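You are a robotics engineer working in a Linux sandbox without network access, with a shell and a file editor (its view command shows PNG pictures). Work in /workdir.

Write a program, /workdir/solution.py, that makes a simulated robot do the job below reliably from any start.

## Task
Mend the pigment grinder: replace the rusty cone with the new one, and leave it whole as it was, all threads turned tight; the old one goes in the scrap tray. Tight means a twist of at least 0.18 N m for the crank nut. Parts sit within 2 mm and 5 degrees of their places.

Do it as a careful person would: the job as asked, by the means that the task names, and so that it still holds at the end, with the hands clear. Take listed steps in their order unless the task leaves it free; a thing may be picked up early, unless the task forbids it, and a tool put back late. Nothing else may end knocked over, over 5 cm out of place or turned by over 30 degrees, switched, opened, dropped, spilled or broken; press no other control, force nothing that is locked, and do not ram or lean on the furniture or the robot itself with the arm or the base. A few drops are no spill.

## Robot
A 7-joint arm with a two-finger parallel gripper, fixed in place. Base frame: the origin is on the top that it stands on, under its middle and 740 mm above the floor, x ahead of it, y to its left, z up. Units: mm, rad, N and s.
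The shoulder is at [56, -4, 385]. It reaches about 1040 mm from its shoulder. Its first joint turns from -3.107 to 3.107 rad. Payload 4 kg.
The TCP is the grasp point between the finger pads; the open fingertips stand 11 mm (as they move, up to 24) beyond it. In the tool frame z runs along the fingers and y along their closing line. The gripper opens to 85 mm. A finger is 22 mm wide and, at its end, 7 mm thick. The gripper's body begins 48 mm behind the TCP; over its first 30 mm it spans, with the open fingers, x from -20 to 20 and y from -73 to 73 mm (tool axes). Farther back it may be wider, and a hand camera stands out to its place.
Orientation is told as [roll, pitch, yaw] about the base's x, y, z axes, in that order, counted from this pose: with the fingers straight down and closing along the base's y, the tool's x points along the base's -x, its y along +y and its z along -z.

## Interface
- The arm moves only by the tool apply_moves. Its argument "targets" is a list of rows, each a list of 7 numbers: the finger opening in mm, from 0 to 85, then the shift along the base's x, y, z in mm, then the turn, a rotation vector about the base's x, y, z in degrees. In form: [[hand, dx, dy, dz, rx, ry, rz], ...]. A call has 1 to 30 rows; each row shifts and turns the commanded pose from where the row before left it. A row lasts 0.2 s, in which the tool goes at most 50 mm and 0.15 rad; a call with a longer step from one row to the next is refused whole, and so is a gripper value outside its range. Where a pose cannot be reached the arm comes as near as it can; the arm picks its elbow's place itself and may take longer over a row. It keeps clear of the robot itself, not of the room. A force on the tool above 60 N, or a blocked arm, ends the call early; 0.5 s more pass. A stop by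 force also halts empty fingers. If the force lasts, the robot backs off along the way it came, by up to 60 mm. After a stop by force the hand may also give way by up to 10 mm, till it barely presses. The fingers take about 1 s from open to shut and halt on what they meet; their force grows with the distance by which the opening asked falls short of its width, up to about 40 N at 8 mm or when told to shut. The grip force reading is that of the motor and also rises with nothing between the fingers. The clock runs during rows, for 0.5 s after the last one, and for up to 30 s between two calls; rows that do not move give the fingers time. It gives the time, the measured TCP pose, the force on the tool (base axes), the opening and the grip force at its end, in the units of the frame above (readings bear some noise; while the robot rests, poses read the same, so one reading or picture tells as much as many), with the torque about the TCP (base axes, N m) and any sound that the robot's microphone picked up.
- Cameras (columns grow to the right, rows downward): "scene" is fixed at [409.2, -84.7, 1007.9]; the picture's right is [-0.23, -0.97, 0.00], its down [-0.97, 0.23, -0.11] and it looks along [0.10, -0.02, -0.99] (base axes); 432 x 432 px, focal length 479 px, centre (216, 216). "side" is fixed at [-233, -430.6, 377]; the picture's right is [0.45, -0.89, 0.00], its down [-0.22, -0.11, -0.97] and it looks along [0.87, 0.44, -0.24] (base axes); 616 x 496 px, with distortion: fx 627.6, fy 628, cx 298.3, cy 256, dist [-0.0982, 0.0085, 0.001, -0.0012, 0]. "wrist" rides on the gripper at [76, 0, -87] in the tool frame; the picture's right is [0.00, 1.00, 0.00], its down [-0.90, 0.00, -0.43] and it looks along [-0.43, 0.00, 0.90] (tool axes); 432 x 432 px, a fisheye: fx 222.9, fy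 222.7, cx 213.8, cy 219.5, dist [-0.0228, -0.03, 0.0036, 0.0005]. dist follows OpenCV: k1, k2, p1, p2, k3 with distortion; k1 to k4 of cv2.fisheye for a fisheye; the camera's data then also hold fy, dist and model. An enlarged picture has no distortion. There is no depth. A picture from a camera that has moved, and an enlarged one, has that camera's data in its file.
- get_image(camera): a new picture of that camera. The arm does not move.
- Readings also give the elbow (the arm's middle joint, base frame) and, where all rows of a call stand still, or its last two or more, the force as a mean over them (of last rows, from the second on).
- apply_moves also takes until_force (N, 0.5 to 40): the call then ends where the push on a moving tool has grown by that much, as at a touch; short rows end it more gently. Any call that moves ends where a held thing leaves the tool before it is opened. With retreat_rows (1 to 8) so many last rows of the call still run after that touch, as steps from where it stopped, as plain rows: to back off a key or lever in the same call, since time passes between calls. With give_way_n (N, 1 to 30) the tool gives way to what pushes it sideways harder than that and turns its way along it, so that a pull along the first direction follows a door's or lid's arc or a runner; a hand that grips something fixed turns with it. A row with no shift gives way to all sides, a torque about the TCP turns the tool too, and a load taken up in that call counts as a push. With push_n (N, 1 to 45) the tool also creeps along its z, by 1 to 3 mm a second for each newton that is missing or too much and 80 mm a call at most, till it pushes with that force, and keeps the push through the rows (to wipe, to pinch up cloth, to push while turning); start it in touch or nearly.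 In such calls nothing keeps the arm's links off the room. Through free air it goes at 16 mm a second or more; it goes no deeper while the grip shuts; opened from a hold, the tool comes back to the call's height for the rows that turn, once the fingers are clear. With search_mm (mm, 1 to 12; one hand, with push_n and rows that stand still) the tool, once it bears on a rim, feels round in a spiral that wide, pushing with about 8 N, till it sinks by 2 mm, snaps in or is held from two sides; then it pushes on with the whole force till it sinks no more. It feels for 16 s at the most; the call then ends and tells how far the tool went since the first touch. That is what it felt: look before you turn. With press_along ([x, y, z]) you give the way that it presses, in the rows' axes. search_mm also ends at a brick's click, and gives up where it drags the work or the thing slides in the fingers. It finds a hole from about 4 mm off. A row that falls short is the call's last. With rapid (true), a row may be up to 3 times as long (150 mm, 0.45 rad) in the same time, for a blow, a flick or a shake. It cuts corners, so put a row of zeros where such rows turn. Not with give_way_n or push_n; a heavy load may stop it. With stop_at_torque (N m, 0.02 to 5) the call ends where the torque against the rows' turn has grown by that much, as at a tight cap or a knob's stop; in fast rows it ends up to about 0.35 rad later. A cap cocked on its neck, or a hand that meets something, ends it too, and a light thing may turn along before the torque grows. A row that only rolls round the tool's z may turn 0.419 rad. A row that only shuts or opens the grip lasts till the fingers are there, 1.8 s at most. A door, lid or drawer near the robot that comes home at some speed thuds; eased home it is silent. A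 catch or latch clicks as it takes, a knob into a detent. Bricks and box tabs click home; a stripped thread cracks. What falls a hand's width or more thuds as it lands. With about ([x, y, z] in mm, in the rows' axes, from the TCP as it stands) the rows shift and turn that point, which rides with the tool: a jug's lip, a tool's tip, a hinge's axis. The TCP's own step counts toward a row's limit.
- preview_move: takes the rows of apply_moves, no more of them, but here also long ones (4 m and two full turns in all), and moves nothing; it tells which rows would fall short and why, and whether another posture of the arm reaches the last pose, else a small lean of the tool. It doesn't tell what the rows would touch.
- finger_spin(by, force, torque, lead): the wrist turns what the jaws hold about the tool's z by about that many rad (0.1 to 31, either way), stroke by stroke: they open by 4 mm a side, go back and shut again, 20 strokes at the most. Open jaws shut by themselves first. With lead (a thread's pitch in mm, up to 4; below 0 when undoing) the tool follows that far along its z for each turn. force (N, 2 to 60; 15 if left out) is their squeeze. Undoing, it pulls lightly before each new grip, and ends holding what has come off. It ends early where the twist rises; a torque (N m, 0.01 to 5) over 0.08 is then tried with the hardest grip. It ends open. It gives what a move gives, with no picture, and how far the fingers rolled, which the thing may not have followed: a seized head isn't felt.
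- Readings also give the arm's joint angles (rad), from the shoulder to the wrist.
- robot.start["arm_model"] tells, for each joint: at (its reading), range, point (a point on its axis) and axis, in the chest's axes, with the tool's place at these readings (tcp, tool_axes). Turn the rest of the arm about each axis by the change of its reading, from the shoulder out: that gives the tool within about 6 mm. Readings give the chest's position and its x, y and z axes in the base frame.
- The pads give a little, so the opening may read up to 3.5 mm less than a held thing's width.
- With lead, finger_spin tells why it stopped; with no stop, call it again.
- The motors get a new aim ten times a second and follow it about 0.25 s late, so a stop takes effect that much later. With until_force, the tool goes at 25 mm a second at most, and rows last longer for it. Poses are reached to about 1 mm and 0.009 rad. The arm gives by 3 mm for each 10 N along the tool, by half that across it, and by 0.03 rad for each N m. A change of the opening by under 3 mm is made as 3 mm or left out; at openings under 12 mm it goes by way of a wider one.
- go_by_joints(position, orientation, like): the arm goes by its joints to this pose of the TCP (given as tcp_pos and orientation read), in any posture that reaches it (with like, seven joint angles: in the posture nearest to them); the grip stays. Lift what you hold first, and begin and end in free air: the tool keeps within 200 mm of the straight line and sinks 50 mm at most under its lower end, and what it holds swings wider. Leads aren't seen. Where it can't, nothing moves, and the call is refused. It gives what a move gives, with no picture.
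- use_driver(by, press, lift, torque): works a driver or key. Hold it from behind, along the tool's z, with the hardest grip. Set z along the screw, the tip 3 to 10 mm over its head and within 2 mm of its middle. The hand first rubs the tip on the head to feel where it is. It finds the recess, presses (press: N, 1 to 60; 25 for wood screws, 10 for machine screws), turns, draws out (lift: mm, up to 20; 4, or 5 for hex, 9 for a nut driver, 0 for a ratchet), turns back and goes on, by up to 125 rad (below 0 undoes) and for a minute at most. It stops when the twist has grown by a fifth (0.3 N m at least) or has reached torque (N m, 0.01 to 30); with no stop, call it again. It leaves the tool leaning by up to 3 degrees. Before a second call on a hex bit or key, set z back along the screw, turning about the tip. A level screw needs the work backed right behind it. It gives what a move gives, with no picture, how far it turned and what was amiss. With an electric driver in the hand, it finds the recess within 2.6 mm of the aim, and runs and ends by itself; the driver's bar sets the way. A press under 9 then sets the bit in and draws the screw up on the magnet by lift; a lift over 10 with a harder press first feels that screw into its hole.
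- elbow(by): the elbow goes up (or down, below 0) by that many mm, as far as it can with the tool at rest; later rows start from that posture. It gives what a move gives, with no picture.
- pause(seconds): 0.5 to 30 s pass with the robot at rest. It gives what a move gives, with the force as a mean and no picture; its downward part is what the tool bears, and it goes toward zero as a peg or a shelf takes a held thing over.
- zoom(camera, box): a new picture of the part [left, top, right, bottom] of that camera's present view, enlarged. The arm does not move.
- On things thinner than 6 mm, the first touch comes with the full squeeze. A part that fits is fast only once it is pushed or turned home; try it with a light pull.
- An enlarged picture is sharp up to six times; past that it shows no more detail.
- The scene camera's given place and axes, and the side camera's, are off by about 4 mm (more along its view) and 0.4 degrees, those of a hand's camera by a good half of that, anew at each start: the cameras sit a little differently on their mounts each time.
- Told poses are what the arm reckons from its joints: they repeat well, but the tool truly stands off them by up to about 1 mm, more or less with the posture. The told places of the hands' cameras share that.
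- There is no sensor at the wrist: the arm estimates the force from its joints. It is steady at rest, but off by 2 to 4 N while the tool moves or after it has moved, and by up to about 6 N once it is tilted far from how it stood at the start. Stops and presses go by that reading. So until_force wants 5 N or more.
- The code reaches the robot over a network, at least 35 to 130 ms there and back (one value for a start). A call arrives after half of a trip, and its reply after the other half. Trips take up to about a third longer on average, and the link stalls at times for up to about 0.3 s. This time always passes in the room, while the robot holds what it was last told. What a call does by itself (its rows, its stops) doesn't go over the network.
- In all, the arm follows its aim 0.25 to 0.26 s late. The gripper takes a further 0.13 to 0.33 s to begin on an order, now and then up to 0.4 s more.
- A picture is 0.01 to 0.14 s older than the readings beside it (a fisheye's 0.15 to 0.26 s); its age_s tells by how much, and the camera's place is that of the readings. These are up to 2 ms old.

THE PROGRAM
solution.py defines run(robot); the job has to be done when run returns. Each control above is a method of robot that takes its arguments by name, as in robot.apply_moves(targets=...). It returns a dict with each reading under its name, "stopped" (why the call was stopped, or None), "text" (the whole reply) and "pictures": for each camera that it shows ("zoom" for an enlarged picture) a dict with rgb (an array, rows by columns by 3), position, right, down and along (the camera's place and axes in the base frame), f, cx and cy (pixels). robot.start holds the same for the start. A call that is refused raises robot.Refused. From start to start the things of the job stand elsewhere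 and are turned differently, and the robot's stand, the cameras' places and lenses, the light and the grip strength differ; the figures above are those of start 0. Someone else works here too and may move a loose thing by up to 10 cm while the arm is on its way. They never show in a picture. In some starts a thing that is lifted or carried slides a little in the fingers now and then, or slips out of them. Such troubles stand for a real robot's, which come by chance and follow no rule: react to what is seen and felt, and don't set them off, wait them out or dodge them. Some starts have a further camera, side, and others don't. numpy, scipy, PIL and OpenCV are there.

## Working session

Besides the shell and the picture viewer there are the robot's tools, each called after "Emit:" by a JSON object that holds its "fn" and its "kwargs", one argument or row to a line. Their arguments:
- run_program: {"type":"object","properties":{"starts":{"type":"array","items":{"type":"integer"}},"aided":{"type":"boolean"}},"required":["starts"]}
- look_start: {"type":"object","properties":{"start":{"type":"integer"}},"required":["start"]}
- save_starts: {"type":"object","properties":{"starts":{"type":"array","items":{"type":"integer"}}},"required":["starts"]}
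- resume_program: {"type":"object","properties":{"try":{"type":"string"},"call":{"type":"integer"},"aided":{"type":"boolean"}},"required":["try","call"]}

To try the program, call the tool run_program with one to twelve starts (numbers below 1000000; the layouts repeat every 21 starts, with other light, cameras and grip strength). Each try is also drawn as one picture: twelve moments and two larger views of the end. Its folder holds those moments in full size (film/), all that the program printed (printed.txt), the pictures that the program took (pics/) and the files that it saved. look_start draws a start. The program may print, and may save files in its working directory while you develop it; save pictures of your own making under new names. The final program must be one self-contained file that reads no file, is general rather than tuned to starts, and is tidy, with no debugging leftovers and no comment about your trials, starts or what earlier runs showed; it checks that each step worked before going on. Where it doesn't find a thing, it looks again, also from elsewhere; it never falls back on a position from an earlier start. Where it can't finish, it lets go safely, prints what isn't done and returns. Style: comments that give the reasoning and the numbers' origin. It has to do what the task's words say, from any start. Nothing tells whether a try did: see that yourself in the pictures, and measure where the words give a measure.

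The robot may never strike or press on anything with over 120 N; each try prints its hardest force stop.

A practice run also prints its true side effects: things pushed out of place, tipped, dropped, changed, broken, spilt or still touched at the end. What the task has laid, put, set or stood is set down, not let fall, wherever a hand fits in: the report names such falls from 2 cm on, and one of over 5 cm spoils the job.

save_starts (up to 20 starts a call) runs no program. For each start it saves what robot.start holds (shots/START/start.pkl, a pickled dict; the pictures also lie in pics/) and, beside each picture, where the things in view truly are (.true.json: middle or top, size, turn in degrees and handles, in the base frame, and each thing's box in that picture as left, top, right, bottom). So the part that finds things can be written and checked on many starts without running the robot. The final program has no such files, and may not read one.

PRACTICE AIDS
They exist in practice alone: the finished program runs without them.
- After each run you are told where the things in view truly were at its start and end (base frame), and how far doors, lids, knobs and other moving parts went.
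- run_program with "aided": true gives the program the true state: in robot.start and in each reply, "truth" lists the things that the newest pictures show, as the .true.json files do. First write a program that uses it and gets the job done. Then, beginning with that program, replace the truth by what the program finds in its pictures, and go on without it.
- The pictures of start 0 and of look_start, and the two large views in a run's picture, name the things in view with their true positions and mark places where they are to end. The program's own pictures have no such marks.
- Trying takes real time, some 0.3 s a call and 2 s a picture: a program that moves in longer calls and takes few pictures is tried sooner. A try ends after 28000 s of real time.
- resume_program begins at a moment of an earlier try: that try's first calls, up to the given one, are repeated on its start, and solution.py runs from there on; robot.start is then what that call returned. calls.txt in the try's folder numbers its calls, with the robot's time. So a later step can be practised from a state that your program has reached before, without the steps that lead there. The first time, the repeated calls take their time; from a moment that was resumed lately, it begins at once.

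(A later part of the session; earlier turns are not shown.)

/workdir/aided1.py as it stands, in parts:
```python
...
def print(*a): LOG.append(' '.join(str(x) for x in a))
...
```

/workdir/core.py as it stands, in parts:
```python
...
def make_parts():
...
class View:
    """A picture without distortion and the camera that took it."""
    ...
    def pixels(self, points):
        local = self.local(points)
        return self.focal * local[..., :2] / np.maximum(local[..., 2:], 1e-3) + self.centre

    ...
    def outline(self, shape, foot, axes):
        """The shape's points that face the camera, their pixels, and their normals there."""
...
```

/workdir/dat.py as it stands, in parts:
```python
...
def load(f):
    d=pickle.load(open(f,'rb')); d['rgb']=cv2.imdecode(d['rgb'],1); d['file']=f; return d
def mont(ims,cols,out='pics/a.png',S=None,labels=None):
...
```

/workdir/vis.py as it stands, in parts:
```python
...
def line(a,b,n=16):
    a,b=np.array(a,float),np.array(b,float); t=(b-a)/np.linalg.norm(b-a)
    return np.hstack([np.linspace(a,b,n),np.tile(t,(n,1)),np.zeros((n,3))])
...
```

```bash
cd /workdir && sed -n 800,1200p core.py; cat tail.py; cat dat.py
```

```text
        view = arm.look(part.middle(), part.extent() + 4)
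        yaw = 0.05 * (part.lever is not None)
        foot = best_place(view, part.shape, part.foot, part.axes, 8)
        foot, axes = refine([view], part.shape, foot, part.axes, 0, 0.02, yaw)
        if length(foot - part.foot) > 1.2:
            foot, axes = refine([view], part.shape, foot, axes, 5, 0.1, yaw)
            foot, axes = refine([view], part.shape, foot, axes, 5, 0.1, yaw)
        if view.match(part.shape, foot, axes, 0.3)[0] > GOOD_MATCH - 0.15:
            part.foot, part.axes = foot, axes
            arm.hold(part)

    # ----- room for the hand

    def gap_to_things(self, points, ignore):
        """Level distance to the nearest thing known to stand on the bench."""
        discs = [(self.spindle, 72), (self.tray, 76)]
        for part in self.parts:
            if part is not ignore and part not in self.stack and not part.lost:
                # The new cone has its board, 80 mm square, under or beside it.
                discs.append((part.foot, 70 if part is self.new else part.radius))
                if part.lever is not None:
                    discs += [(part.foot + part.axes[:, 0] * x, 12) for x in (KNOB / 2, KNOB)]
        return np.min([length((points - at) * FLAT) - radius for at, radius in discs], 0)

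    def room(self, part, feet, heading):
        """The least gap that the open hand keeps to anything, round this part at these places."""
        ahead, side = way(heading), way(heading + np.pi / 2)
        tall = [(self.spindle, 34)]
        if self.crank in self.stack:
            tall.append((self.spindle + self.crank.axes[:, 0] * KNOB, 12))
        # Discs that cover the gripper's body and the camera; only tall things reach up to them.
        upper = [(feet + side * 50, 28), (feet - side * 50, 28), (feet + ahead * 75, 35)]
        gaps = [length((disc - at) * FLAT) - size - radius for disc, size in upper for at, radius in tall]
        gaps += [self.bench.inset(disc) + 55 - size for disc, size in upper]  # the leaflet leans back
        gaps += [self.gap_to_things(feet + side * sign * (part.opening / 2 + 4), part) - 12
                 for sign in (-1, 1)]
        return np.min(gaps, 0)

    def free_spot(self, part):
        """The foot and heading at which to lay a part: roomy first, then near the grinder."""
        arm, bench = self.arm, self.bench
        feet = bench.cells[::2, ::2].reshape(-1, 3)
        feet = feet[(bench.clearance(feet) > part.radius) & (arm.radius(feet) > WRIST_REACH[0] + 15)
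                    & (arm.radius(feet) < WRIST_REACH[1] - 15)]
        # The way there must not lead over the leaflet.
        between = self.spindle + np.linspace(0.3, 1, 8)[:, None, None] * (feet - self.spindle)
        feet = feet[bench.inset(between).min(0) > part.radius]
        heading = arm.azimuth(feet)
        ends = [feet] if part.lever is None else [feet + way(heading) * x for x in (0, KNOB / 2, KNOB)]
        gaps = [self.room(part, feet, heading)]
        for end in ends:
            gaps += [bench.clearance(end) - part.radius, self.gap_to_things(end, part) - part.radius]
        gaps = np.min(gaps + [length(feet - spot) - 40 for spot in self.bad_spots], 0)
        if not len(feet) or gaps.max() < 3:
            raise Failure(f'there is no room on the bench for the {part.name}')
        best = (np.minimum(gaps, 30) - 0.03 * length(feet - self.spindle)).argmax()
        return feet[best], heading[best]

    def grasp_axes(self, part):
        """The tool's axes for taking a part: along its axis, and turned to where there is room."""
        arm = self.arm
        azimuth = arm.azimuth(part.foot)
        tilt = arm.lean(part.foot, tilt_of(part.axes[:, 2]))
        if part.lever is not None:  # the fingers go on either side of the crank's arm
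            swings = wrap(yaw_of(part.axes) - azimuth + np.array([0, np.pi]))
        elif part in self.stack or length(tilt - tilt_of(part.axes[:, 2])) > 0.03:
            swings = np.zeros(1)  # flat pads allow a lean only about their closing line
        else:
            swings = np.arange(-2.5, 2.6, 0.25)
        gaps = 15 if part in self.stack else np.minimum(self.room(part, part.foot, azimuth + swings), 15)
        return tool_axes(azimuth + swings[(gaps - 2 * abs(swings)).argmax()], tilt)

    # ----- handling

    def pick(self, part):
        """Take a part, looking again at each stage of the way down: it may have been moved."""
        arm = self.arm
        if arm.held is part:
            return
        if part.lost:
            self.find(part)
        if part in self.stack:
            self.hover_over_grinder()
        axes = self.grasp_axes(part)
        arm.opening = part.opening

        def grip_point():
            return part.foot + part.axes[:, 2] * part.pinch - axes[:, 2] * PAD_END

        clear = part.top - part.pinch + 5  # from here up the fingertips are over the part
        for stage, lift in enumerate((clear + 35, clear + 6, 0)):
            was = part.foot
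            place = grip_point() - axes[:, 2] * lift
            if stage == 0:
                self.travel(place, axes)
                arrived = True
            else:
                arrived = arm.move(place, step=5, settle=True, until_force=12)
            seen = self.sight(part)
            if not seen or (stage and length(part.foot - was) > 3) or not arrived:
                part.lost = not seen and part not in self.stack
                arm.move(arm.aim - axes[:, 2] * 30)
                raise Mishap(f"the {part.name} isn't where it was")
        arm.fingers(part.width - 12)  # 8 mm short of the width gives the full squeeze
        if abs(arm.gap - part.width + 1) > 3:
            arm.fingers(part.opening)
            raise Mishap(f"the fingers didn't close on the {part.name}")
        self.take_up(part)

    def take_up(self, part):
        """Measure the gripped part while its height is still known, and lift it clear."""
        arm = self.arm
        self.sight(part, 3)
        arm.hold(part)
        if part in self.stack:
            self.stack.remove(part)
            over = part.foot * FLAT + UP * (SPINDLE_TOP + 6)
            if not arm.carry(over, step=5, until_force=25):
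                raise Mishap(f'the {part.name} sticks on the spindle')
        self.rise()

    def hover_over_grinder(self):
        arm = self.arm
        self.travel(self.spindle + UP * 200, tool_axes(arm.azimuth(self.spindle)))
        if not self.sight_grinder(arm.look(self.spindle + 100 * UP, 60)):
            self.find_grinder([self.spindle] + list(self.search_places(self.spindle)))
            raise Mishap('the grinder has been moved')

    def upright_axes(self, heading):
        """The tool's axes at about this heading with which the held part is upright."""
        axes = tool_axes(heading)
        return turn(-tilt_of(axes @ self.arm.grasp[1][:, 2])) @ axes

    def lower(self, foot):
        """Lower the held part till it bears, and tell how far above this place that is."""
        arm = self.arm
        for force in (TOUCH, TOUCH + 3):  # the first stop may be no more than a wrong reading
            touched = not arm.carry(foot - 7 * UP, step=2.5, until_force=force)
            above = arm.carried()[0][2] - foot[2]
            if above < 1.5:
                break
        return above if touched else -np.inf

    def release(self):
        arm, part = self.arm, self.arm.held
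        part.foot, part.axes = arm.carried()
        arm.held = None
        arm.fingers(part.opening)
        arm.move(arm.aim - arm.aim_axes[:, 2] * 50, settle=True)

    def set_down(self, foot, axes):
        """Set the held part down on a level surface and check that it stands there."""
        arm, part = self.arm, self.arm.held
        self.rise()
        arm.carry(foot * FLAT + UP * CARRY_HEIGHT, axes)
        arm.carry(foot + 30 * UP, settle=True)
        self.sight_held()
        arm.carry(foot + 10 * UP)
        if abs(self.lower(foot)) > 5:
            self.bad_spots.append(foot)
            raise Mishap(f"the {part.name} didn't come to bear where it should")
        self.release()
        part.foot, part.axes = part.foot * FLAT + UP * foot[2], turn(UP * yaw_of(part.axes))
        part.lost = not self.sight(part)

    def park(self, part):
        if part is self.nut and part in self.stack:
            self.unscrew()
        self.pick(part)
        foot, heading = self.free_spot(part)
        if part.lever is not None:
            heading += wrap(2 * (yaw_of(self.arm.axes) - yaw_of(self.arm.carried()[1]))) / 2
        self.set_down(foot, self.upright_axes(heading))

    def scrap(self):
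        arm = self.arm
        self.pick(self.rusty)
        tray = blue_tray(self.look_down(self.tray - way(arm.azimuth(self.tray)) * 10, 170, 230), self.tray, 160)
        if tray is None:
            self.find_tray()
        else:
            self.tray = tray
        floor = self.tray + 4 * UP
        self.set_down(floor, tool_axes(arm.azimuth(floor), arm.lean(floor)))
        if not self.rusty.lost:
            view = arm.look(self.rusty.middle(), 60)
            if within(view.colours(self.rusty.foot + rim(0, 27)[:, :3]), BLUE).mean() > 0.4:
                return
        raise Mishap("the rusty cone isn't in the tray")

    def bring_over_spindle(self, heading):
        """Hold the part upright 5 mm over the spindle, after a look at both from close by."""
        arm = self.arm
        self.rise()
        axes = self.upright_axes(heading)
        aside = way(heading) * -30 + way(heading + np.pi / 2) * 22  # else the part hides the tip
        arm.carry(self.spindle + aside + UP * CARRY_HEIGHT, axes, settle=True)
        view = arm.look(self.spindle + 105 * UP, 50)
        if not self.sight_grinder(view):
            self.find_grinder([self.spindle] + list(self.search_places(self.spindle)))
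            raise Mishap('the grinder has been moved')
        self.sight_held()
        if arm.held.lever is not None:
            heading += wrap(self.crank_yaw() - yaw_of(arm.carried()[1]))
        arm.carry(self.spindle + UP * CARRY_HEIGHT, self.upright_axes(heading))
        arm.carry(self.spindle + UP * (SPINDLE_TOP + 5), step=8, settle=True)

    def crank_yaw(self):
        return yaw_of(self.base_axes) + self.crank_angle

    def push_past(self, height):
        """Lower the held part to this height; if it bears on a rim, feel round for the way in."""
        arm = self.arm
        if not arm.carry(self.spindle + UP * height, step=2.5, until_force=TOUCH):
            if arm.carried()[0][2] > height + 1.5:
                arm.follow([(arm.aim, arm.aim_axes)] * 3, push_n=10, search_mm=4, press_along=[0, 0, -1])
        if arm.carried()[0][2] > height + 2:
            raise Mishap(f"the {arm.held.name} won't go on")

    def fit(self, part):
        arm = self.arm
        if part is self.crank and arm.held is not part:
            view = self.look_down(self.spindle + 30 * UP, 100, 230)
            self.sight_grinder(view)
            self.sight_base(view, yaw_of(self.base_axes) + np.arange(-0.7, 0.7, 0.02))
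        self.pick(part)
        heading = arm.azimuth(self.spindle)
        if part is self.crank:
            heading = self.crank_yaw() + yaw_of(arm.axes) - yaw_of(arm.carried()[1])
        self.bring_over_spindle(heading)
        if part is self.hopper:  # it clears the spindle and the cone, but its recess by 1.5 mm
            arm.carry(self.spindle + UP * (part.seat + 14), step=5, settle=True, until_force=10)
            self.push_past(part.seat + 2)
        else:
            self.push_past(SPINDLE_TOP - 7)
        foot = arm.carried()[0] * FLAT + UP * part.seat
        if arm.carried()[0][2] > part.seat + 8:
            arm.carry(foot + 6 * UP, step=5, until_force=12)
        if abs(self.lower(foot)) > 3:
            raise Mishap(f"the {part.name} doesn't reach its seat")
        self.release()
        self.stack.append(part)
        part.foot, part.axes = self.spindle + UP * part.seat, turn(UP * yaw_of(part.axes))
        if not self.sight(part) or length((part.foot - self.spindle) * FLAT) > 2.5:
            raise Mishap(f"the {part.name} doesn't sit in its place")

    # ----- the thread

    def grip_nut(self, height, swing):
        """Close on the nut, with the wrist wound up for a whole stroke."""
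        arm = self.arm
        arm.fingers(self.nut.width + 8)
        heading = arm.azimuth(self.spindle)
        wound = wrap(yaw_of(arm.aim_axes) - heading)
        arm.move(self.spindle + UP * height, tool_axes(heading + wound))
        if abs(swing - wound) > 0.01:
            arm.roll(swing - wound, self.spindle)
        arm.fingers(self.nut.width - 12)
        if abs(arm.gap - self.nut.width + 1) > 3:
            arm.fingers(self.nut.opening)
            raise Mishap("the fingers didn't close on the nut")

    def nut_is_loose(self):
        """Pull by 3 mm. A thread that holds bends the arm by that much with under 10 N."""
        arm = self.arm
        start, before = arm.aim, arm.position[2]
        arm.move(start + 3 * UP)
        loose = arm.position[2] - before > 1.6
        if not loose:
            arm.move(start)
        return loose

    def unscrew(self):
        arm, nut = self.arm, self.nut
        arm.opening = nut.opening
        self.travel(self.spindle + UP * 175, tool_axes(arm.azimuth(self.spindle) - STROKE / 2))
        was = self.spindle
        if not self.sight_grinder(arm.look(self.spindle + 120 * UP, 50)):
            self.hover_over_grinder()
            raise Mishap('the grinder has been moved')
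        if length(self.spindle - was) < 1.5:  # the place from five sides beats that from one
            self.spindle = was
        height = nut.seat + nut.pinch + PAD_END
        arm.move(self.spindle + UP * height, step=5, until_force=12)
        for stroke in range(16):  # the thread is 8 mm long, which takes ten
            risen = min(stroke * RISE, 8)
            self.grip_nut(height + risen, -STROKE / 2)
            arm.roll(STROKE, self.spindle, RISE)
            if stroke >= 6 and self.nut_is_loose():
                nut.foot = arm.position - UP * (nut.pinch + PAD_END)
                return self.take_up(nut)
        arm.fingers(nut.opening)
        raise Failure("the nut won't come off")

    def start_thread(self):
        arm, nut = self.arm, self.nut
        self.pick(nut)
        self.bring_over_spindle(arm.azimuth(self.spindle) + STROKE / 2)
        mouth = self.spindle + UP * (SPINDLE_TOP - 1.6)  # the chamfers let it sink this far
        touched = not arm.carry(mouth - 4 * UP, step=1.5, until_force=6)
        if not touched or abs(arm.carried()[0][2] - mouth[2]) > 3:
            raise Mishap("the nut doesn't sit on the spindle's tip")
        arm.move(arm.aim - 1.5 * UP)  # 5 N to make the thread catch
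        arm.roll(-STROKE, arm.carried()[0], -RISE)
        arm.move(arm.position + UP)
        if self.nut_is_loose():
            raise Mishap("the nut's thread didn't catch")
        arm.held = None
        self.stack.append(nut)

    def screw_on(self):
        arm, nut = self.arm, self.nut
        if nut not in self.stack:
            self.start_thread()
        lowest = nut.seat + nut.pinch + PAD_END
        height = lowest + 7
        for _ in range(20):
            self.grip_nut(height, STROKE / 2)
            before = yaw_of(arm.axes)
            if arm.roll(-STROKE, self.spindle, -RISE, step=0.25, stop_at_torque=0.3):
                height = max(lowest, height - RISE)
                if height > lowest:
                    continue
            else:  # the wrist springs back at a stop, so take up the strain again
                height = max(lowest, height - (before - yaw_of(arm.axes)) % (2 * np.pi) / STROKE * RISE)
                arm.roll(-0.2, self.spindle, step=0.04)
            # The reading's zero depends on the posture, so it is taken anew with open fingers.
            twist = arm.mean_twist()
            arm.fingers(nut.width + 8)
            if twist - arm.mean_twist() >= TIGHT:
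                break
        else:
            raise Failure("the nut doesn't get tight")
        arm.fingers(nut.opening)
        arm.move(self.spindle + UP * 175, settle=True)
        view = arm.look(self.spindle + 120 * UP, 50)
        self.sight_grinder(view)

    def clear_away(self):
        """Leave nothing in the hand, and the hand well clear of the work."""
        part = self.arm.held
        try:
            if part is not None:
                foot, heading = self.free_spot(part)
                self.set_down(foot, self.upright_axes(heading))
        except (Mishap, Failure):
            if self.arm.held:
                self.lower(self.arm.carried()[0] * FLAT)
                self.release()
        if self.arm.opening < 30:
            self.arm.fingers(50)
        self.rise(280)


def run(robot):
    job = Job(robot)
    steps = job.steps()
    try:
        while steps:
            job.attempt(steps[0][1])
            steps.pop(0)
    except (Failure, robot.Refused) as reason:
        print(f'Stopped: {reason}. Not done: {"; ".join(name for name, _ in steps)}.')
    job.clear_away()


# ======================================================================= DEV HARNESS
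import pickle as _pk, sys as _sys, traceback as _tb, time as _time
_LOG=[]; _META=[]; _T={}; _S={'depth':0,'job':None,'clock':0,'last':{}}
_N={'rusty cone':'rusty cone','new cone':'new cone','hopper':'grinder hopper','cover':'hopper cover','crank':'grinder crank','nut':'crank nut'}
def _f(x):
    if isinstance(x,np.ndarray):
        if x.shape==(3,3): return 'R(%.1f,%.1f,y%.1f)'%(*np.degrees(tilt_of(x[:,2]*np.sign(x[2,2]))[:2]),np.degrees(yaw_of(x)))
        return '['+' '.join('%.1f'%v for v in x.ravel()[:9])+']'
    if isinstance(x,(list,tuple)): return '('+' '.join(_f(v) for v in x[:9])+')'
    if isinstance(x,Part): return x.name
    if isinstance(x,(float,np.floating)): return '%.2f'%x
    if isinstance(x,View): return 'v%d'%getattr(x,'n',-1)
    return str(x)[:160]
def _log(*a): _LOG.append('%5.0f '%_S['clock']+' '*_S['depth']+' '.join(_f(x) for x in a))
def _true(p):
    t=_T.get(_N[p.name])
    if not t: return None
    c=np.array(t['centre']); c[2]=t['foot_top_z'][0] if t['tilt']<8 else c[2]-p.top/2
    if p.name=='crank': c-=29.3*way(np.radians(t['yaw']))
    return c
def _err(p):
    c=_true(p)
    if c is None or p.foot is None: return ''
    t=_T[_N[p.name]]; return 'err'+_f(p.foot-c)+' ttilt %s tyaw %s'%(t['tilt'],t['yaw'])
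class _Robot:
    def __init__(s,r): s._r=r; s.start=r.start; s.Refused=r.Refused; s._n=0; s._note(r.start)
    def _note(s,rep):
        _S['clock']=rep.get('clock',_S['clock']) or _S['clock']
        for t in rep.get('truth',[]):
            o=_T.get(t['name']); _T[t['name']]=t; j=_S['job']; held=j and j.arm.held and _N[j.arm.held.name]
            if o and 'centre' in t and t['name']!=held and t['name'] in list(_N.values())+['pigment grinder','spares board','letter r block','scrap tray','grinder leaflet'] and length(np.subtract(o['centre'],t['centre']))>2.5 and not (t['name']=='crank nut' and length(np.subtract(o['centre'],t['centre']))<4):
                _log('!! MOVED',t['name'],o['centre'],o.get('yaw'),'->',t['centre'],t.get('yaw'),t.get('tilt'))
        extra=[l for l in rep['text'].split('\n') if l.strip() and not l.startswith(('clock','tcp_pos','orientation','force','mean force','wrist_t','finger_gap','grip_f','joint','elbow','chest')) and 'changed by as much' not in l]
        return extra
    def __getattr__(s,name):
        def call(**k):
            rep=getattr(s._r,name)(**k); s._n+=1; extra=s._note(rep)
            if name=='zoom': _S['pic']=rep['pictures']['zoom']
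            elif name=='pause': _log('.pause',rep['wrist_torque'][2],rep['force'])
            else:
                o={a:b for a,b in k.items() if a!='targets'}
                if o or extra or VERBOSE: _log('.c%d'%s._n,len(k.get('targets',[])),' '.join(f'{a[:7]}={b}' for a,b in o.items()),rep['tcp_pos'],'F',rep['force'],'tz',rep['wrist_torque'][2],'gap',rep['finger_gap'],' | '.join(e[:110] for e in extra))
            return rep
        return call
VERBOSE=False
def _wrap(cls,name,after=None,before=False):
    fn=getattr(cls,name)
    def w(self,*a,**k):
        if before: _log('>',name,*a); _S['depth']+=1
        try: r=fn(self,*a,**k)
        except (Mishap,Failure) as e:
            if not getattr(e,'told',0): e.told=1; _log('!! '+type(e).__name__,e)
            raise
        finally:
            if before: _S['depth']-=1
        if after: _log(name,*after(self,a,r))
        return r
    setattr(cls,name,w)
_look=Arm.look
def _look2(self,point,radius):
    v=_look(self,point,radius); v.n=len(_META); j=_S['job']; fr=_sys._getframe(1); tag=[]
    while fr and len(tag)<2:
        if fr.f_code.co_name not in ('w','look_down','<listcomp>'): tag.append(fr.f_code.co_name)
        fr=fr.f_back
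    pic=_S['pic']
    _META.append(dict(pic,rgb=cv2.imencode('.png',pic['rgb'])[1],tag='.'.join(tag),p=self.position,R=self.axes,gap=self.gap,truth=dict(_T),held=self.held and self.held.name,cal=self.correction,wood=v.wood,point=point,
        parts={p.name:(p.foot,p.axes) for p in j.parts},spindle=j.spindle,stack=[p.name for p in j.stack],clock=_S['clock']))
    _S['view']=v; return v
Arm.look=_look2
def _sc(p): return _S['view'],_S['view'].match(p.shape,p.foot,p.axes,0.3)[0]
def _gerr(j): return 'err'+_f((j.spindle-_T['pigment grinder']['centre'])*FLAT) if 'pigment grinder' in _T else ''
for _n in ('survey','park','scrap','fit','screw_on','unscrew','start_thread','find','find_tray','find_grinder','clear_away'): _wrap(Job,_n,before=True)
_wrap(Job,'sight',lambda j,a,r:(a[0],r,*_sc(a[0]),a[0].foot,a[0].axes,_err(a[0])))
_wrap(Job,'measure',lambda j,a,r:(a[0],r,*_sc(a[0]),a[0].foot,a[0].axes,_err(a[0])))
_wrap(Job,'sight_held',lambda j,a,r:(j.arm.held,*_sc(j.arm.held),'grasp',j.arm.grasp[0],j.arm.held.axes,_err(j.arm.held)))
_wrap(Job,'sight_grinder',lambda j,a,r:(r,a[0],a[0].match(j.stack_shape(),j.spindle,UPRIGHT,0.4)[0],a[0].match(SPINDLE_TIP,j.spindle,UPRIGHT)[0],j.spindle,_gerr(j)))
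_wrap(Job,'sight_base',lambda j,a,r:(j.base_axes,_T.get('pigment grinder',{}).get('yaw')))
_wrap(Job,'calibrate',lambda j,a,r:(j.arm.correction[:3],np.degrees(j.arm.correction[3:])*10,j.spindle,_gerr(j)))
_wrap(Job,'free_spot',lambda j,a,r:(a[0],r))
_wrap(Job,'lower',lambda j,a,r:(r,))
_wrap(Job,'nut_is_loose',lambda j,a,r:(r,j.arm.position,_T.get('crank nut',{}).get('foot_top_z')))
_wrap(Arm,'hold',lambda s,a,r:(a[0],s.grasp[0],'gap',s.gap))
_wrap(Arm,'mean_twist',lambda s,a,r:(r,[(_T.get(n,{}).get('foot_top_z',[0])[0],_T.get(n,{}).get('yaw')) for n in ('crank nut','grinder crank','pigment grinder')]))
_init=Job.__init__
def _init2(self,robot): _init(self,robot); _S['job']=self
Job.__init__=_init2
_run=run
def run(robot):
    t=_time.process_time()
    try: _run(_Robot(robot))
    except Exception: _LOG.append(_tb.format_exc()); print(_LOG[-1][-600:])
    finally:
        j=_S['job']; _log('END cpu',_time.process_time()-t,'tray',j.tray,'crank angle',np.degrees(j.crank_angle or 0),{n:(_T[n]['centre'],_T[n]['yaw'],_T[n]['tilt']) for n in ('pigment grinder','grinder crank') if n in _T})
        open('log.txt','w').write('\n'.join(_LOG)+'\n'); _pk.dump(_META,open('views.pkl','wb'))
        print('mishaps:',[l.split('!!')[1][:60] for l in _LOG if '!!' in l][:6])
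import pickle,glob,cv2,numpy as np
def load(f):
    d=pickle.load(open(f,'rb')); d['rgb']=cv2.imdecode(d['rgb'],1); d['file']=f; return d
def mont(ims,cols,out='pics/a.png',S=None,labels=None):
    o=[]
    for k,i in enumerate(ims):
        i=np.ascontiguousarray(i[...,::-1]) if i.ndim==3 else cv2.cvtColor(i,cv2.COLOR_GRAY2BGR)
        if S: 
            f=S/max(i.shape[:2]); i=cv2.resize(i,None,fx=f,fy=f,interpolation=cv2.INTER_AREA if f<1 else cv2.INTER_CUBIC); c=np.zeros((S,S,3),np.uint8); c[:i.shape[0],:i.shape[1]]=i[:S,:S]; i=c
        if labels: cv2.putText(i,labels[k],(3,12),0,0.42,(0,255,255),1)
        o.append(i)
    while len(o)%cols: o.append(o[0]*0)
    cv2.imwrite(out,np.vstack([np.hstack(o[i:i+cols]) for i in range(0,len(o),cols)]))
def lab(f): return f.replace('runs/','').replace('_start','s').replace('.pkl','')
```

```bash
cd /workdir && ls runs | tr '\n' ' '; echo; for s in 3 6 8 0; do echo == $s; grep -E "measure|> find" runs/010_start$s/log.txt | cut -c1-200; done; python - <<'E'
import json,glob
for s in range(20):
    f=glob.glob(f'shots/{s}/*scene*.true.json') or glob.glob(f'shots/{s}/pics/*scene*.true.json')
    T=json.load(open(f[0]))
    T=T if isinstance(T,list) else T.get('things',T)
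    for t in T:
        if t['name']=='new cone': print(s,t['centre'],t['tilt'],t['foot_top_z'],end=' | ')
        if t['name']=='pigment grinder': print('G',t['centre'][:2],end=' | ')
    print()
E
```

```text
002_start0 003_start0 004_start0 005_start0 006_start0 007_start0 008_start0 008_start2 009_start1 009_start11 009_start13 009_start3 009_start5 009_start6 009_start8 009_start9 010_start0 010_start3 010_start6 010_start8 011_start3 011_start6 011_start8 
== 3
    1  > find_grinder <generator object Job.grinder_guesses at 0x7f301fd77e00>
   41  > find new cone
   48   measure new cone True v13 0.65 [300.0 -30.3 3.2] R(0.0,0.0,y0.0) err[4.0 -1.3 -1.8] ttilt 16 tyaw 173.0
  511  .c340 16 stop_at=0.3 (464.10 -44.30 155.30) F (-0.10 -1.20 -0.30) tz -0.10 gap 27.10 stopped in row 8: the torque grew by the amount asked; the commanded pose is now the measured one
  545  .c362 16 stop_at=0.3 (465.40 -44.70 151.90) F (0.10 -0.60 0.40) tz -0.01 gap 28.10 stopped in row 5: the torque grew by the amount asked; the commanded pose is now the measured one
  577  .c384 16 stop_at=0.3 (466.20 -45.90 149.60) F (-1.00 1.50 0.40) tz -0.45 gap 26.80 stopped in row 14: the torque grew by the amount asked; the commanded pose is now the measured one
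  598  .c401 16 stop_at=0.3 (465.80 -44.30 148.80) F (-0.20 1.30 0.00) tz -0.29 gap 27.10 stopped in row 2: the torque grew by the amount asked; the commanded pose is now the measured one
  617  .c418 16 stop_at=0.3 (465.90 -43.70 148.10) F (-1.90 0.70 -0.80) tz -0.51 gap 28.10 stopped in row 3: the torque grew by the amount asked; the commanded pose is now the measured one
  635  .c435 16 stop_at=0.3 (465.80 -43.90 148.40) F (0.60 -0.10 -0.90) tz -0.21 gap 27.10 stopped in row 2: the torque grew by the amount asked; the commanded pose is now the measured one
  655  .c452 16 stop_at=0.3 (465.70 -43.90 148.70) F (-2.10 0.60 0.70) tz -0.14 gap 27.10 stopped in row 4: the torque grew by the amount asked; the commanded pose is now the measured one
  674  .c469 16 stop_at=0.3 (465.90 -44.40 148.20) F (-0.50 -0.60 0.60) tz -0.37 gap 27.10 stopped in row 3: the torque grew by the amount asked; the commanded pose is now the measured one
  692  .c486 16 stop_at=0.3 (465.70 -43.40 149.10) F (-0.10 1.00 -0.10) tz -0.22 gap 27.60 stopped in row 3: the torque grew by the amount asked; the commanded pose is now the measured one
  710  .c503 16 stop_at=0.3 (465.80 -44.50 148.40) F (1.10 0.50 -0.20) tz -0.17 gap 27.60 stopped in row 3: the torque grew by the amount asked; the commanded pose is now the measured one
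  729  .c520 16 stop_at=0.3 (465.70 -43.30 148.60) F (-0.50 0.40 -0.90) tz -0.31 gap 27.10 stopped in row 3: the torque grew by the amount asked; the commanded pose is now the measured one
  747  .c537 16 stop_at=0.3 (466.00 -44.40 148.40) F (0.90 -0.70 -0.60) tz -0.24 gap 27.10 stopped in row 3: the torque grew by the amount asked; the commanded pose is now the measured one
  766  .c554 16 stop_at=0.3 (466.30 -43.50 148.60) F (-0.40 0.70 0.70) tz -0.28 gap 27.10 stopped in row 4: the torque grew by the amount asked; the commanded pose is now the measured one
== 6
    1  > find_grinder <generator object Job.grinder_guesses at 0x7fc432f7be00>
   39  > find new cone
   46   measure new cone True v13 0.79 [184.0 162.4 6.4] R(12.2,16.3,y-0.4) err[-5.0 4.4 0.4] ttilt 20 tyaw -55.0
  532  .c355 16 stop_at=0.3 (307.40 249.50 149.00) F (-0.20 -1.00 1.40) tz -0.35 gap 26.80 stopped in row 12: the torque grew by the amount asked; the commanded pose is now the measured one
  552  .c372 16 stop_at=0.3 (305.90 249.70 148.50) F (0.70 -2.20 1.40) tz -0.16 gap 27.50 stopped in row 3: the torque grew by the amount asked; the commanded pose is now the measured one
  571  .c389 16 stop_at=0.3 (305.70 249.30 148.70) F (-0.10 -1.20 1.20) tz -0.10 gap 27.50 stopped in row 3: the torque grew by the amount asked; the commanded pose is now the measured one
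  590  .c406 16 stop_at=0.3 (306.70 249.00 148.40) F (-2.10 0.10 0.70) tz -0.11 gap 27.30 stopped in row 3: the torque grew by the amount asked; the commanded pose is now the measured one
  608  .c423 16 stop_at=0.3 (306.30 249.20 148.00) F (-1.20 -0.30 0.40) tz -0.12 gap 27.50 stopped in row 3: the torque grew by the amount asked; the commanded pose is now the measured one
  627  .c440 16 stop_at=0.3 (306.30 248.90 148.30) F (-1.20 -1.80 1.40) tz -0.17 gap 27.30 stopped in row 3: the torque grew by the amount asked; the commanded pose is now the measured one
  646  .c457 16 stop_at=0.3 (307.20 248.70 148.50) F (-2.00 -1.90 0.30) tz -0.11 gap 27.30 stopped in row 3: the torque grew by the amount asked; the commanded pose is now the measured one
  665  .c474 16 stop_at=0.3 (306.80 249.00 148.30) F (-2.80 -0.80 0.40) tz 0.00 gap 27.30 stopped in row 3: the torque grew by the amount asked; the commanded pose is now the measured one
  683  .c491 16 stop_at=0.3 (307.00 248.80 148.60) F (-1.30 -2.80 1.40) tz -0.24 gap 27.30 stopped in row 3: the torque grew by the amount asked; the commanded pose is now the measured one
  702  .c508 16 stop_at=0.3 (306.30 249.40 148.80) F (-1.60 -2.30 -0.70) tz -0.05 gap 27.30 stopped in row 3: the torque grew by the amount asked; the commanded pose is now the measured one
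  721  .c525 16 stop_at=0.3 (306.60 249.30 148.60) F (-0.20 -1.60 1.50) tz -0.05 gap 27.30 stopped in row 4: the torque grew by the amount asked; the commanded pose is now the measured one
  740  .c542 16 stop_at=0.3 (306.30 249.40 148.20) F (-0.50 -2.80 1.20) tz -0.14 gap 27.50 stopped in row 3: the torque grew by the amount asked; the commanded pose is now the measured one
== 8
    0  > find_grinder <generator object Job.grinder_guesses at 0x7ff8ff57be00>
   37  > find new cone
   45   measure new cone True v13 0.74 [158.1 236.7 8.0] R(0.0,0.0,y-0.0) err[0.1 0.7 -0.0] ttilt 0 tyaw 81.0
  528  .c356 16 stop_at=0.3 (182.30 524.30 155.20) F (-0.20 1.10 0.10) tz -0.22 gap 27.30 stopped in row 11: the torque grew by the amount asked; the commanded pose is now the measured one
  548  .c373 16 stop_at=0.3 (181.00 523.70 148.70) F (1.60 1.00 0.10) tz -0.10 gap 27.60 stopped in row 3: the torque grew by the amount asked; the commanded pose is now the measured one
  567  .c390 16 stop_at=0.3 (180.50 523.60 148.00) F (-0.90 -0.50 -0.30) tz 0.00 gap 27.60 stopped in row 3: the torque grew by the amount asked; the commanded pose is now the measured one
  585  .c407 16 stop_at=0.3 (180.60 523.80 148.70) F (0.30 -0.50 -0.70) tz -0.06 gap 27.30 stopped in row 3: the torque grew by the amount asked; the commanded pose is now the measured one
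  604  .c424 16 stop_at=0.3 (181.30 523.50 148.50) F (-0.20 1.30 0.40) tz -0.11 gap 27.30 stopped in row 2: the torque grew by the amount asked; the commanded pose is now the measured one
  622  .c441 16 stop_at=0.3 (181.50 523.60 148.60) F (-0.20 -1.10 0.50) tz -0.08 gap 27.30 stopped in row 3: the torque grew by the amount asked; the commanded pose is now the measured one
  640  .c458 16 stop_at=0.3 (181.60 523.60 148.70) F (-1.10 -1.40 -1.30) tz -0.19 gap 28.00 stopped in row 2: the torque grew by the amount asked; the commanded pose is now the measured one
  658  .c475 16 stop_at=0.3 (182.30 523.70 149.20) F (-0.40 1.60 -0.10) tz -0.13 gap 28.00 stopped in row 2: the torque grew by the amount asked; the commanded pose is now the measured one
  676  .c492 16 stop_at=0.3 (181.60 523.40 148.80) F (-0.90 -0.90 0.60) tz 0.04 gap 27.30 stopped in row 3: the torque grew by the amount asked; the commanded pose is now the measured one
  695  .c509 16 stop_at=0.3 (181.70 523.30 148.10) F (1.20 0.70 -0.40) tz -0.01 gap 27.60 stopped in row 3: the torque grew by the amount asked; the commanded pose is now the measured one
  713  .c526 16 stop_at=0.3 (180.70 523.70 147.90) F (0.70 0.40 0.50) tz 0.08 gap 27.60 stopped in row 3: the torque grew by the amount asked; the commanded pose is now the measured one
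  732  .c543 16 stop_at=0.3 (181.20 523.50 148.70) F (-0.10 -0.90 -0.40) tz -0.04 gap 27.60 stopped in row 3: the torque grew by the amount asked; the commanded pose is now the measured one
== 0
    0  > find_grinder <generator object Job.grinder_guesses at 0x7f0e15973e00>
   42  > find new cone
   50   measure new cone True v13 0.79 [213.0 -12.4 7.9] R(0.0,0.0,y0.0) err[0.0 -0.4 -0.1] ttilt 0 tyaw -17.0
  180  .c99 15  (555.90 -25.80 180.70) F (-0.30 0.10 -0.50) tz 0.14 gap 15.60 heard: thud | stopped in row 15: the held thing left the tool; the commanded pose is now the measured one
G [435.0, -20.0] | 0 [213.0, -12.0, 25.0] 0 [8.0, 42.0] | 
G [459.0, -146.0] | 1 [226.0, -43.0, 25.0] 0 [8.0, 42.0] | 
G [236.0, 490.0] | 2 [153.0, 269.0, 23.0] 22 [-2.0, 48.0] | 
G [466.0, -44.0] | 3 [296.0, -29.0, 22.0] 16 [-1.0, 44.0] | 
G [467.0, -96.0] | 4 [255.0, -72.0, 22.0] 15 [-2.0, 45.0] | 
G [392.0, -70.0] | 5 [250.0, 22.0, 25.0] 0 [8.0, 42.0] | 
G [307.0, 250.0] | 6 [189.0, 158.0, 23.0] 20 [-2.0, 47.0] | 
G [487.0, -92.0] | 7 [242.0, -45.0, 25.0] 0 [8.0, 42.0] | 
G [182.0, 524.0] | 8 [158.0, 236.0, 25.0] 0 [8.0, 42.0] | 
G [353.0, 379.0] | 9 [174.0, 240.0, 25.0] 0 [8.0, 42.0] | 
G [320.0, 360.0] | 10 [128.0, 244.0, 22.0] 17 [-1.0, 45.0] | 
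G [334.0, 230.0] | 11 [186.0, 140.0, 25.0] 0 [8.0, 42.0] | 
G [224.0, 481.0] | 12 [177.0, 274.0, 23.0] 20 [-1.0, 46.0] | 
G [236.0, 493.0] | 13 [162.0, 277.0, 22.0] 17 [-1.0, 45.0] | 
G [413.0, -104.0] | 14 [215.0, -47.0, 25.0] 0 [8.0, 42.0] | 
G [432.0, -17.0] | 15 [245.0, 53.0, 25.0] 0 [8.0, 42.0] | 
G [154.0, 556.0] | 16 [159.0, 231.0, 25.0] 0 [8.0, 42.0] | 
G [536.0, -107.0] | 17 [261.0, -25.0, 22.0] 18 [0.0, 45.0] | 
G [434.0, -77.0] | 18 [302.0, -12.0, 25.0] 0 [8.0, 42.0] | 
G [233.0, 488.0] | 19 [154.0, 235.0, 25.0] 0 [8.0, 42.0] | 
```

```bash
cd /workdir && cat > vv.py <<'E'
import pickle,cv2,numpy as np,importlib
import core as C
from dat import mont
def views(run):
    M=pickle.load(open(f'runs/{run}/views.pkl','rb'))
    for m in M: m['rgb']=cv2.imdecode(m['rgb'],1)
    return M
def V(m,cal=None): return C.View(m,m['cal'] if cal is None else cal,m['wood'])
def draw(v,shape,foot,axes,col=(0,255,0),im=None,k=2):
    if im is None: im=cv2.resize(v.rgb.astype(np.uint8),None,fx=k,fy=k,interpolation=cv2.INTER_CUBIC)
    _,px,_=v.outline(shape,foot,axes)
    for p in px:
        cv2.circle(im,tuple(int(x) for x in np.round((p+0.5)*k-0.5)),1,col,-1)
    return im
E
python - <<'E'
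from vv import *
ims=[];L=[]
parts={p.name:p for p in C.make_parts()}
for run in ('010_start3','010_start6'):
    M=views(run)
    for n in (11,12,13):
        m=M[n]; v=V(m); f,a=M[14]['parts']['new cone']
        ims.append(draw(v,parts['new cone'].shape,f,a)); L.append(f'{run} {n} {m["tag"]}')
mont(ims,3,'pics/a.png',520,L)
E
```

```text
(no output)
```

View /workdir/pics/a.png

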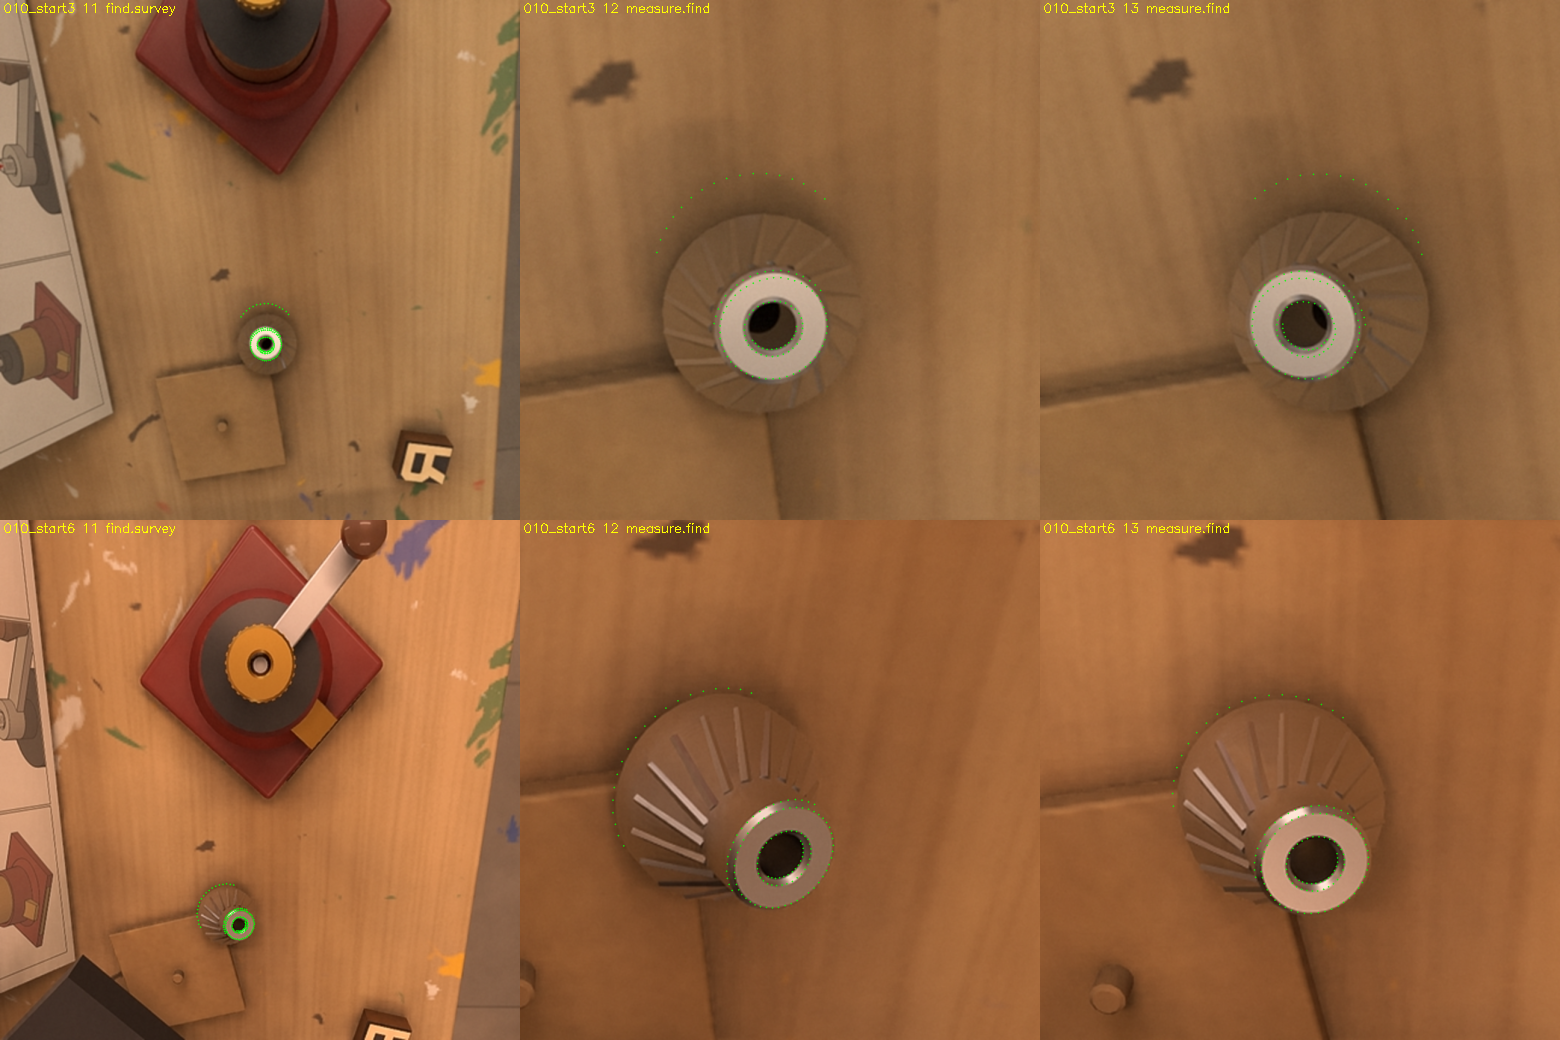

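```bash
cd /workdir && python - <<'E'
from vv import *
ims=[];L=[]
parts={p.name:p for p in C.make_parts()}
M=views('010_start3')
print([(i,m['tag'],m['held']) for i,m in enumerate(M) if m['tag'].startswith('sight_held')])
def box(v,m,im,k=2):
    g=m['gap']/2
    for s in (-1,1):
        for (y0,y1,z0,z1) in ((g,g+8,-15,23),):
            P=np.array([[x,s*y,z] for x in (-11,11) for y in (y0,y1) for z in (z0,z1)])
            px=v.pixels(m['p']+P@m['R'].T)*k
            for i in range(8):
                for j in range(i):
                    if bin(i^j).count('1')==1: cv2.line(im,tuple(int(a) for a in px[i]),tuple(int(a) for a in px[j]),(255,0,255),1)
for i,m in enumerate(M):
    if m['tag'].startswith('sight_held') and len(ims)<6:
        v=V(m); f,a=M[i+1]['parts'][m['held']] if 0 else m['parts'][m['held']]
        im=draw(v,parts[m['held']].shape,f,a); box(v,m,im)
        ims.append(im); L.append(f'{i} {m["tag"]} {m["held"]} gap {m["gap"]}')
mont(ims,3,'pics/a.png',520,L)
E
cat runs/010_start0/printed.txt | tail -12 | cut -c1-300; ls runs/010_start0
```

```text
[(16, 'sight_held.set_down', 'nut'), (23, 'sight_held.set_down', 'crank'), (30, 'sight_held.set_down', 'cover'), (37, 'sight_held.set_down', 'hopper'), (45, 'sight_held.set_down', 'rusty cone'), (53, 'sight_held.bring_over_spindle', 'new cone'), (60, 'sight_held.bring_over_spindle', 'hopper'), (67, 'sight_held.bring_over_spindle', 'cover'), (75, 'sight_held.bring_over_spindle', 'crank'), (82, 'sight_held.bring_over_spindle', 'nut')]
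  File "solution.py", line 537, in carry
    return self.move(foot - axes @ self.grasp[0], axes, **options)
           ~~~~~~~~~^^^^^^^^^^^^^^^^^^^^^^^^^^^^^^^^^^^^^^^^^^^^^^
  File "solution.py", line 490, in move
    return self.follow(poses + poses[-1:] * (2 * settle), **options)
           ~~~~~~~~~~~^^^^^^^^^^^^^^^^^^^^^^^^^^^^^^^^^^^^^^^^^^^^^^
  File "solution.py", line 467, in follow
    part, self.held, self.held.lost = self.held, None, True
                     ^^^^^^^^^^^^^^
AttributeError: 'NoneType' object has no attribute 'lost' and no __dict__ for setting new attributes

mishaps: [' MOVED crank nut (436.00 -20.00 137.00) 124.00 -> (437.00 -2']
calls.txt
film
film.png
log.txt
pics
printed.txt
solution.py
views.pkl
```

View /workdir/pics/a.png

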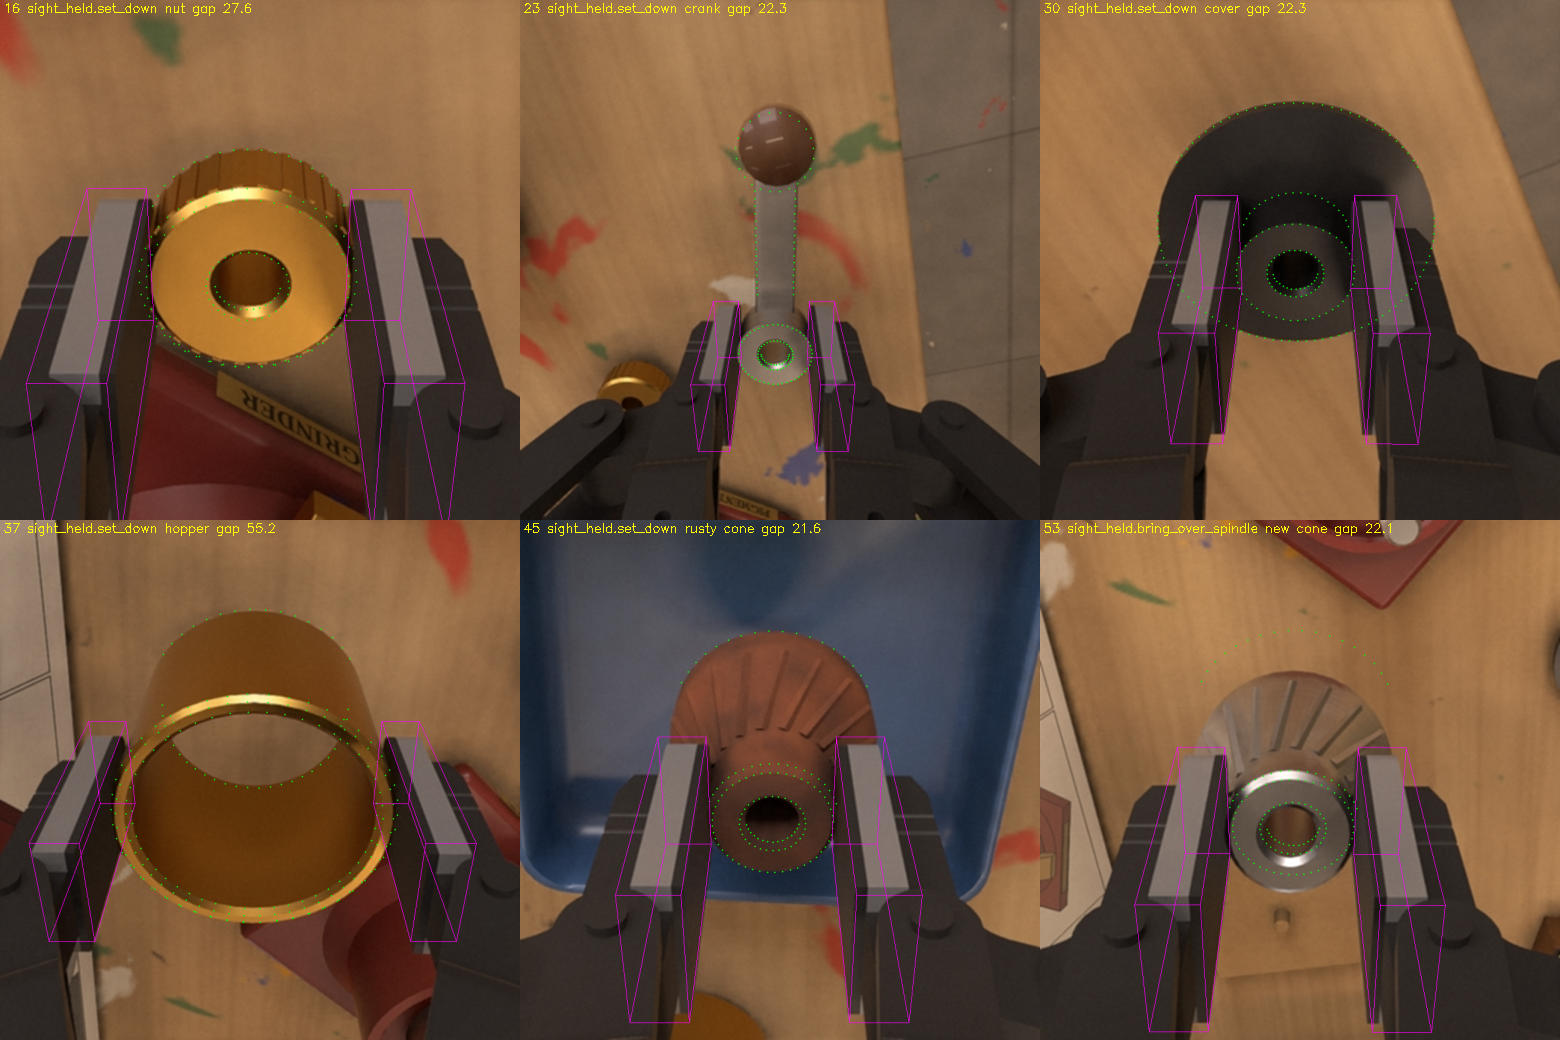

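```bash
cd /workdir && grep -E "finger|rolled|by=" runs/011_start3/log.txt | cut -c1-330 | head; tail -42 runs/011_start3/solution.py
```

```text
spin 0.30 15s 9/-26:-0.05 [465.6, -44.7, 148.8] gap 41.2 fingers rolled: 1.222 | strokes: 3 | stopped: the twist at the wrist rose to the torque asked for
spin 0.30 12s 9/-26:0.02 [465.6, -44.6, 148.6] gap 41.2 fingers rolled: 0.017 | strokes: 2 | stopped: the twist at the wrist rose to the torque asked for
spin 0.45 12s 7/-26:-0.05 [465.5, -44.6, 148.4] gap 41.5 fingers rolled: 0.017 | strokes: 2 | stopped: the twist at the wrist rose to the torque asked for
        while steps:
            job.attempt(steps[0][1])
            steps.pop(0)
    except (Failure, robot.Refused) as reason:
        print(f'Stopped: {reason}. Not done: {"; ".join(name for name, _ in steps)}.')
    job.clear_away()

def run(robot):
    out=[]; T={}
    class Rb:
        start=robot.start; Refused=robot.Refused
        def __getattr__(s,n):
            def c(**k):
                r=getattr(robot,n)(**k); Rb.last=r
                for t in r.get('truth',[]): T[t['name']]=t
                return r
            return c
    for t in robot.start['truth']: T[t['name']]=t
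    rb=Rb(); j=Job(rb); a=j.arm; G=np.array([*T['pigment grinder']['centre'][:2],0.]); j.spindle=G
    j.rise(340); a.opening=44; j.travel(G+UP*175,tool_axes(a.azimuth(G))); a.look(G+UP*120,60)
    a.move(G+UP*149,settle=True); y0=T['crank nut']['yaw']; h0=yaw_of(a.axes)
    def st(): return '%d/%d:%.2f'%(np.degrees(wrap(yaw_of(a.axes)-h0)),(T['crank nut']['yaw']-y0+180)%360-180,a.twist)
    def seq(tag,steps,**k):
        s=[]
        for d in steps:
            if d: a.roll(d,G,**k)
            else: a.follow([(a.aim,a.aim_axes)])
            s.append(st())
        out.append(tag+' '+' '.join(s))
    seq('open',[0,-0.04,-0.04,0.04,0.04,0]); a.fingers(16); out.append('grip %s'%Rb.last['grip_force'])
    seq('undo',[0]+[0.02]*10+[0.1]*5)
    seq('do',[-0.1]*3+[-0.04]*18+[0,0,0])
    seq('fast',[-0.1,-0.1,-0.2,-0.2],step=0.04)
    a.fingers(36); seq('open',[0,0,-0.04,-0.04]); a.roll(wrap(h0-yaw_of(a.axes)),G); a.fingers(16)
    seq('undo',[0]+[0.02]*10+[0.1]*4+[1.0]); a.fingers(36)
    for tq in (0.3,0.3,0.45):
        t0=Rb.last['clock']; r=rb.finger_spin(by=3.0,force=30,torque=tq,lead=1.25); a.read(r); a.aim,a.aim_axes=a.position,a.axes
        out.append('spin %.2f %.0fs '%(tq,r['clock']-t0)+st()+' '+str(r['tcp_pos'])+' gap %s '%r['finger_gap']+' | '.join(l for l in r['text'].split('\n') if not l.startswith(('clock','tcp_pos','orientation','force','mean force','wrist_t','finger_gap','grip_f','joint','elbow','chest'))))
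    a.opening=40; a.move(G+UP*149,tool_axes(h0)); a.fingers(16)
    seq('undo',[0]+[0.02]*10+[0.1]*4)
    out.append(str([(n,T[n]['centre'],T[n]['yaw']) for n in ('pigment grinder','grinder crank')]))
    open('log.txt','w').write('\n'.join(out)+'\n')
```

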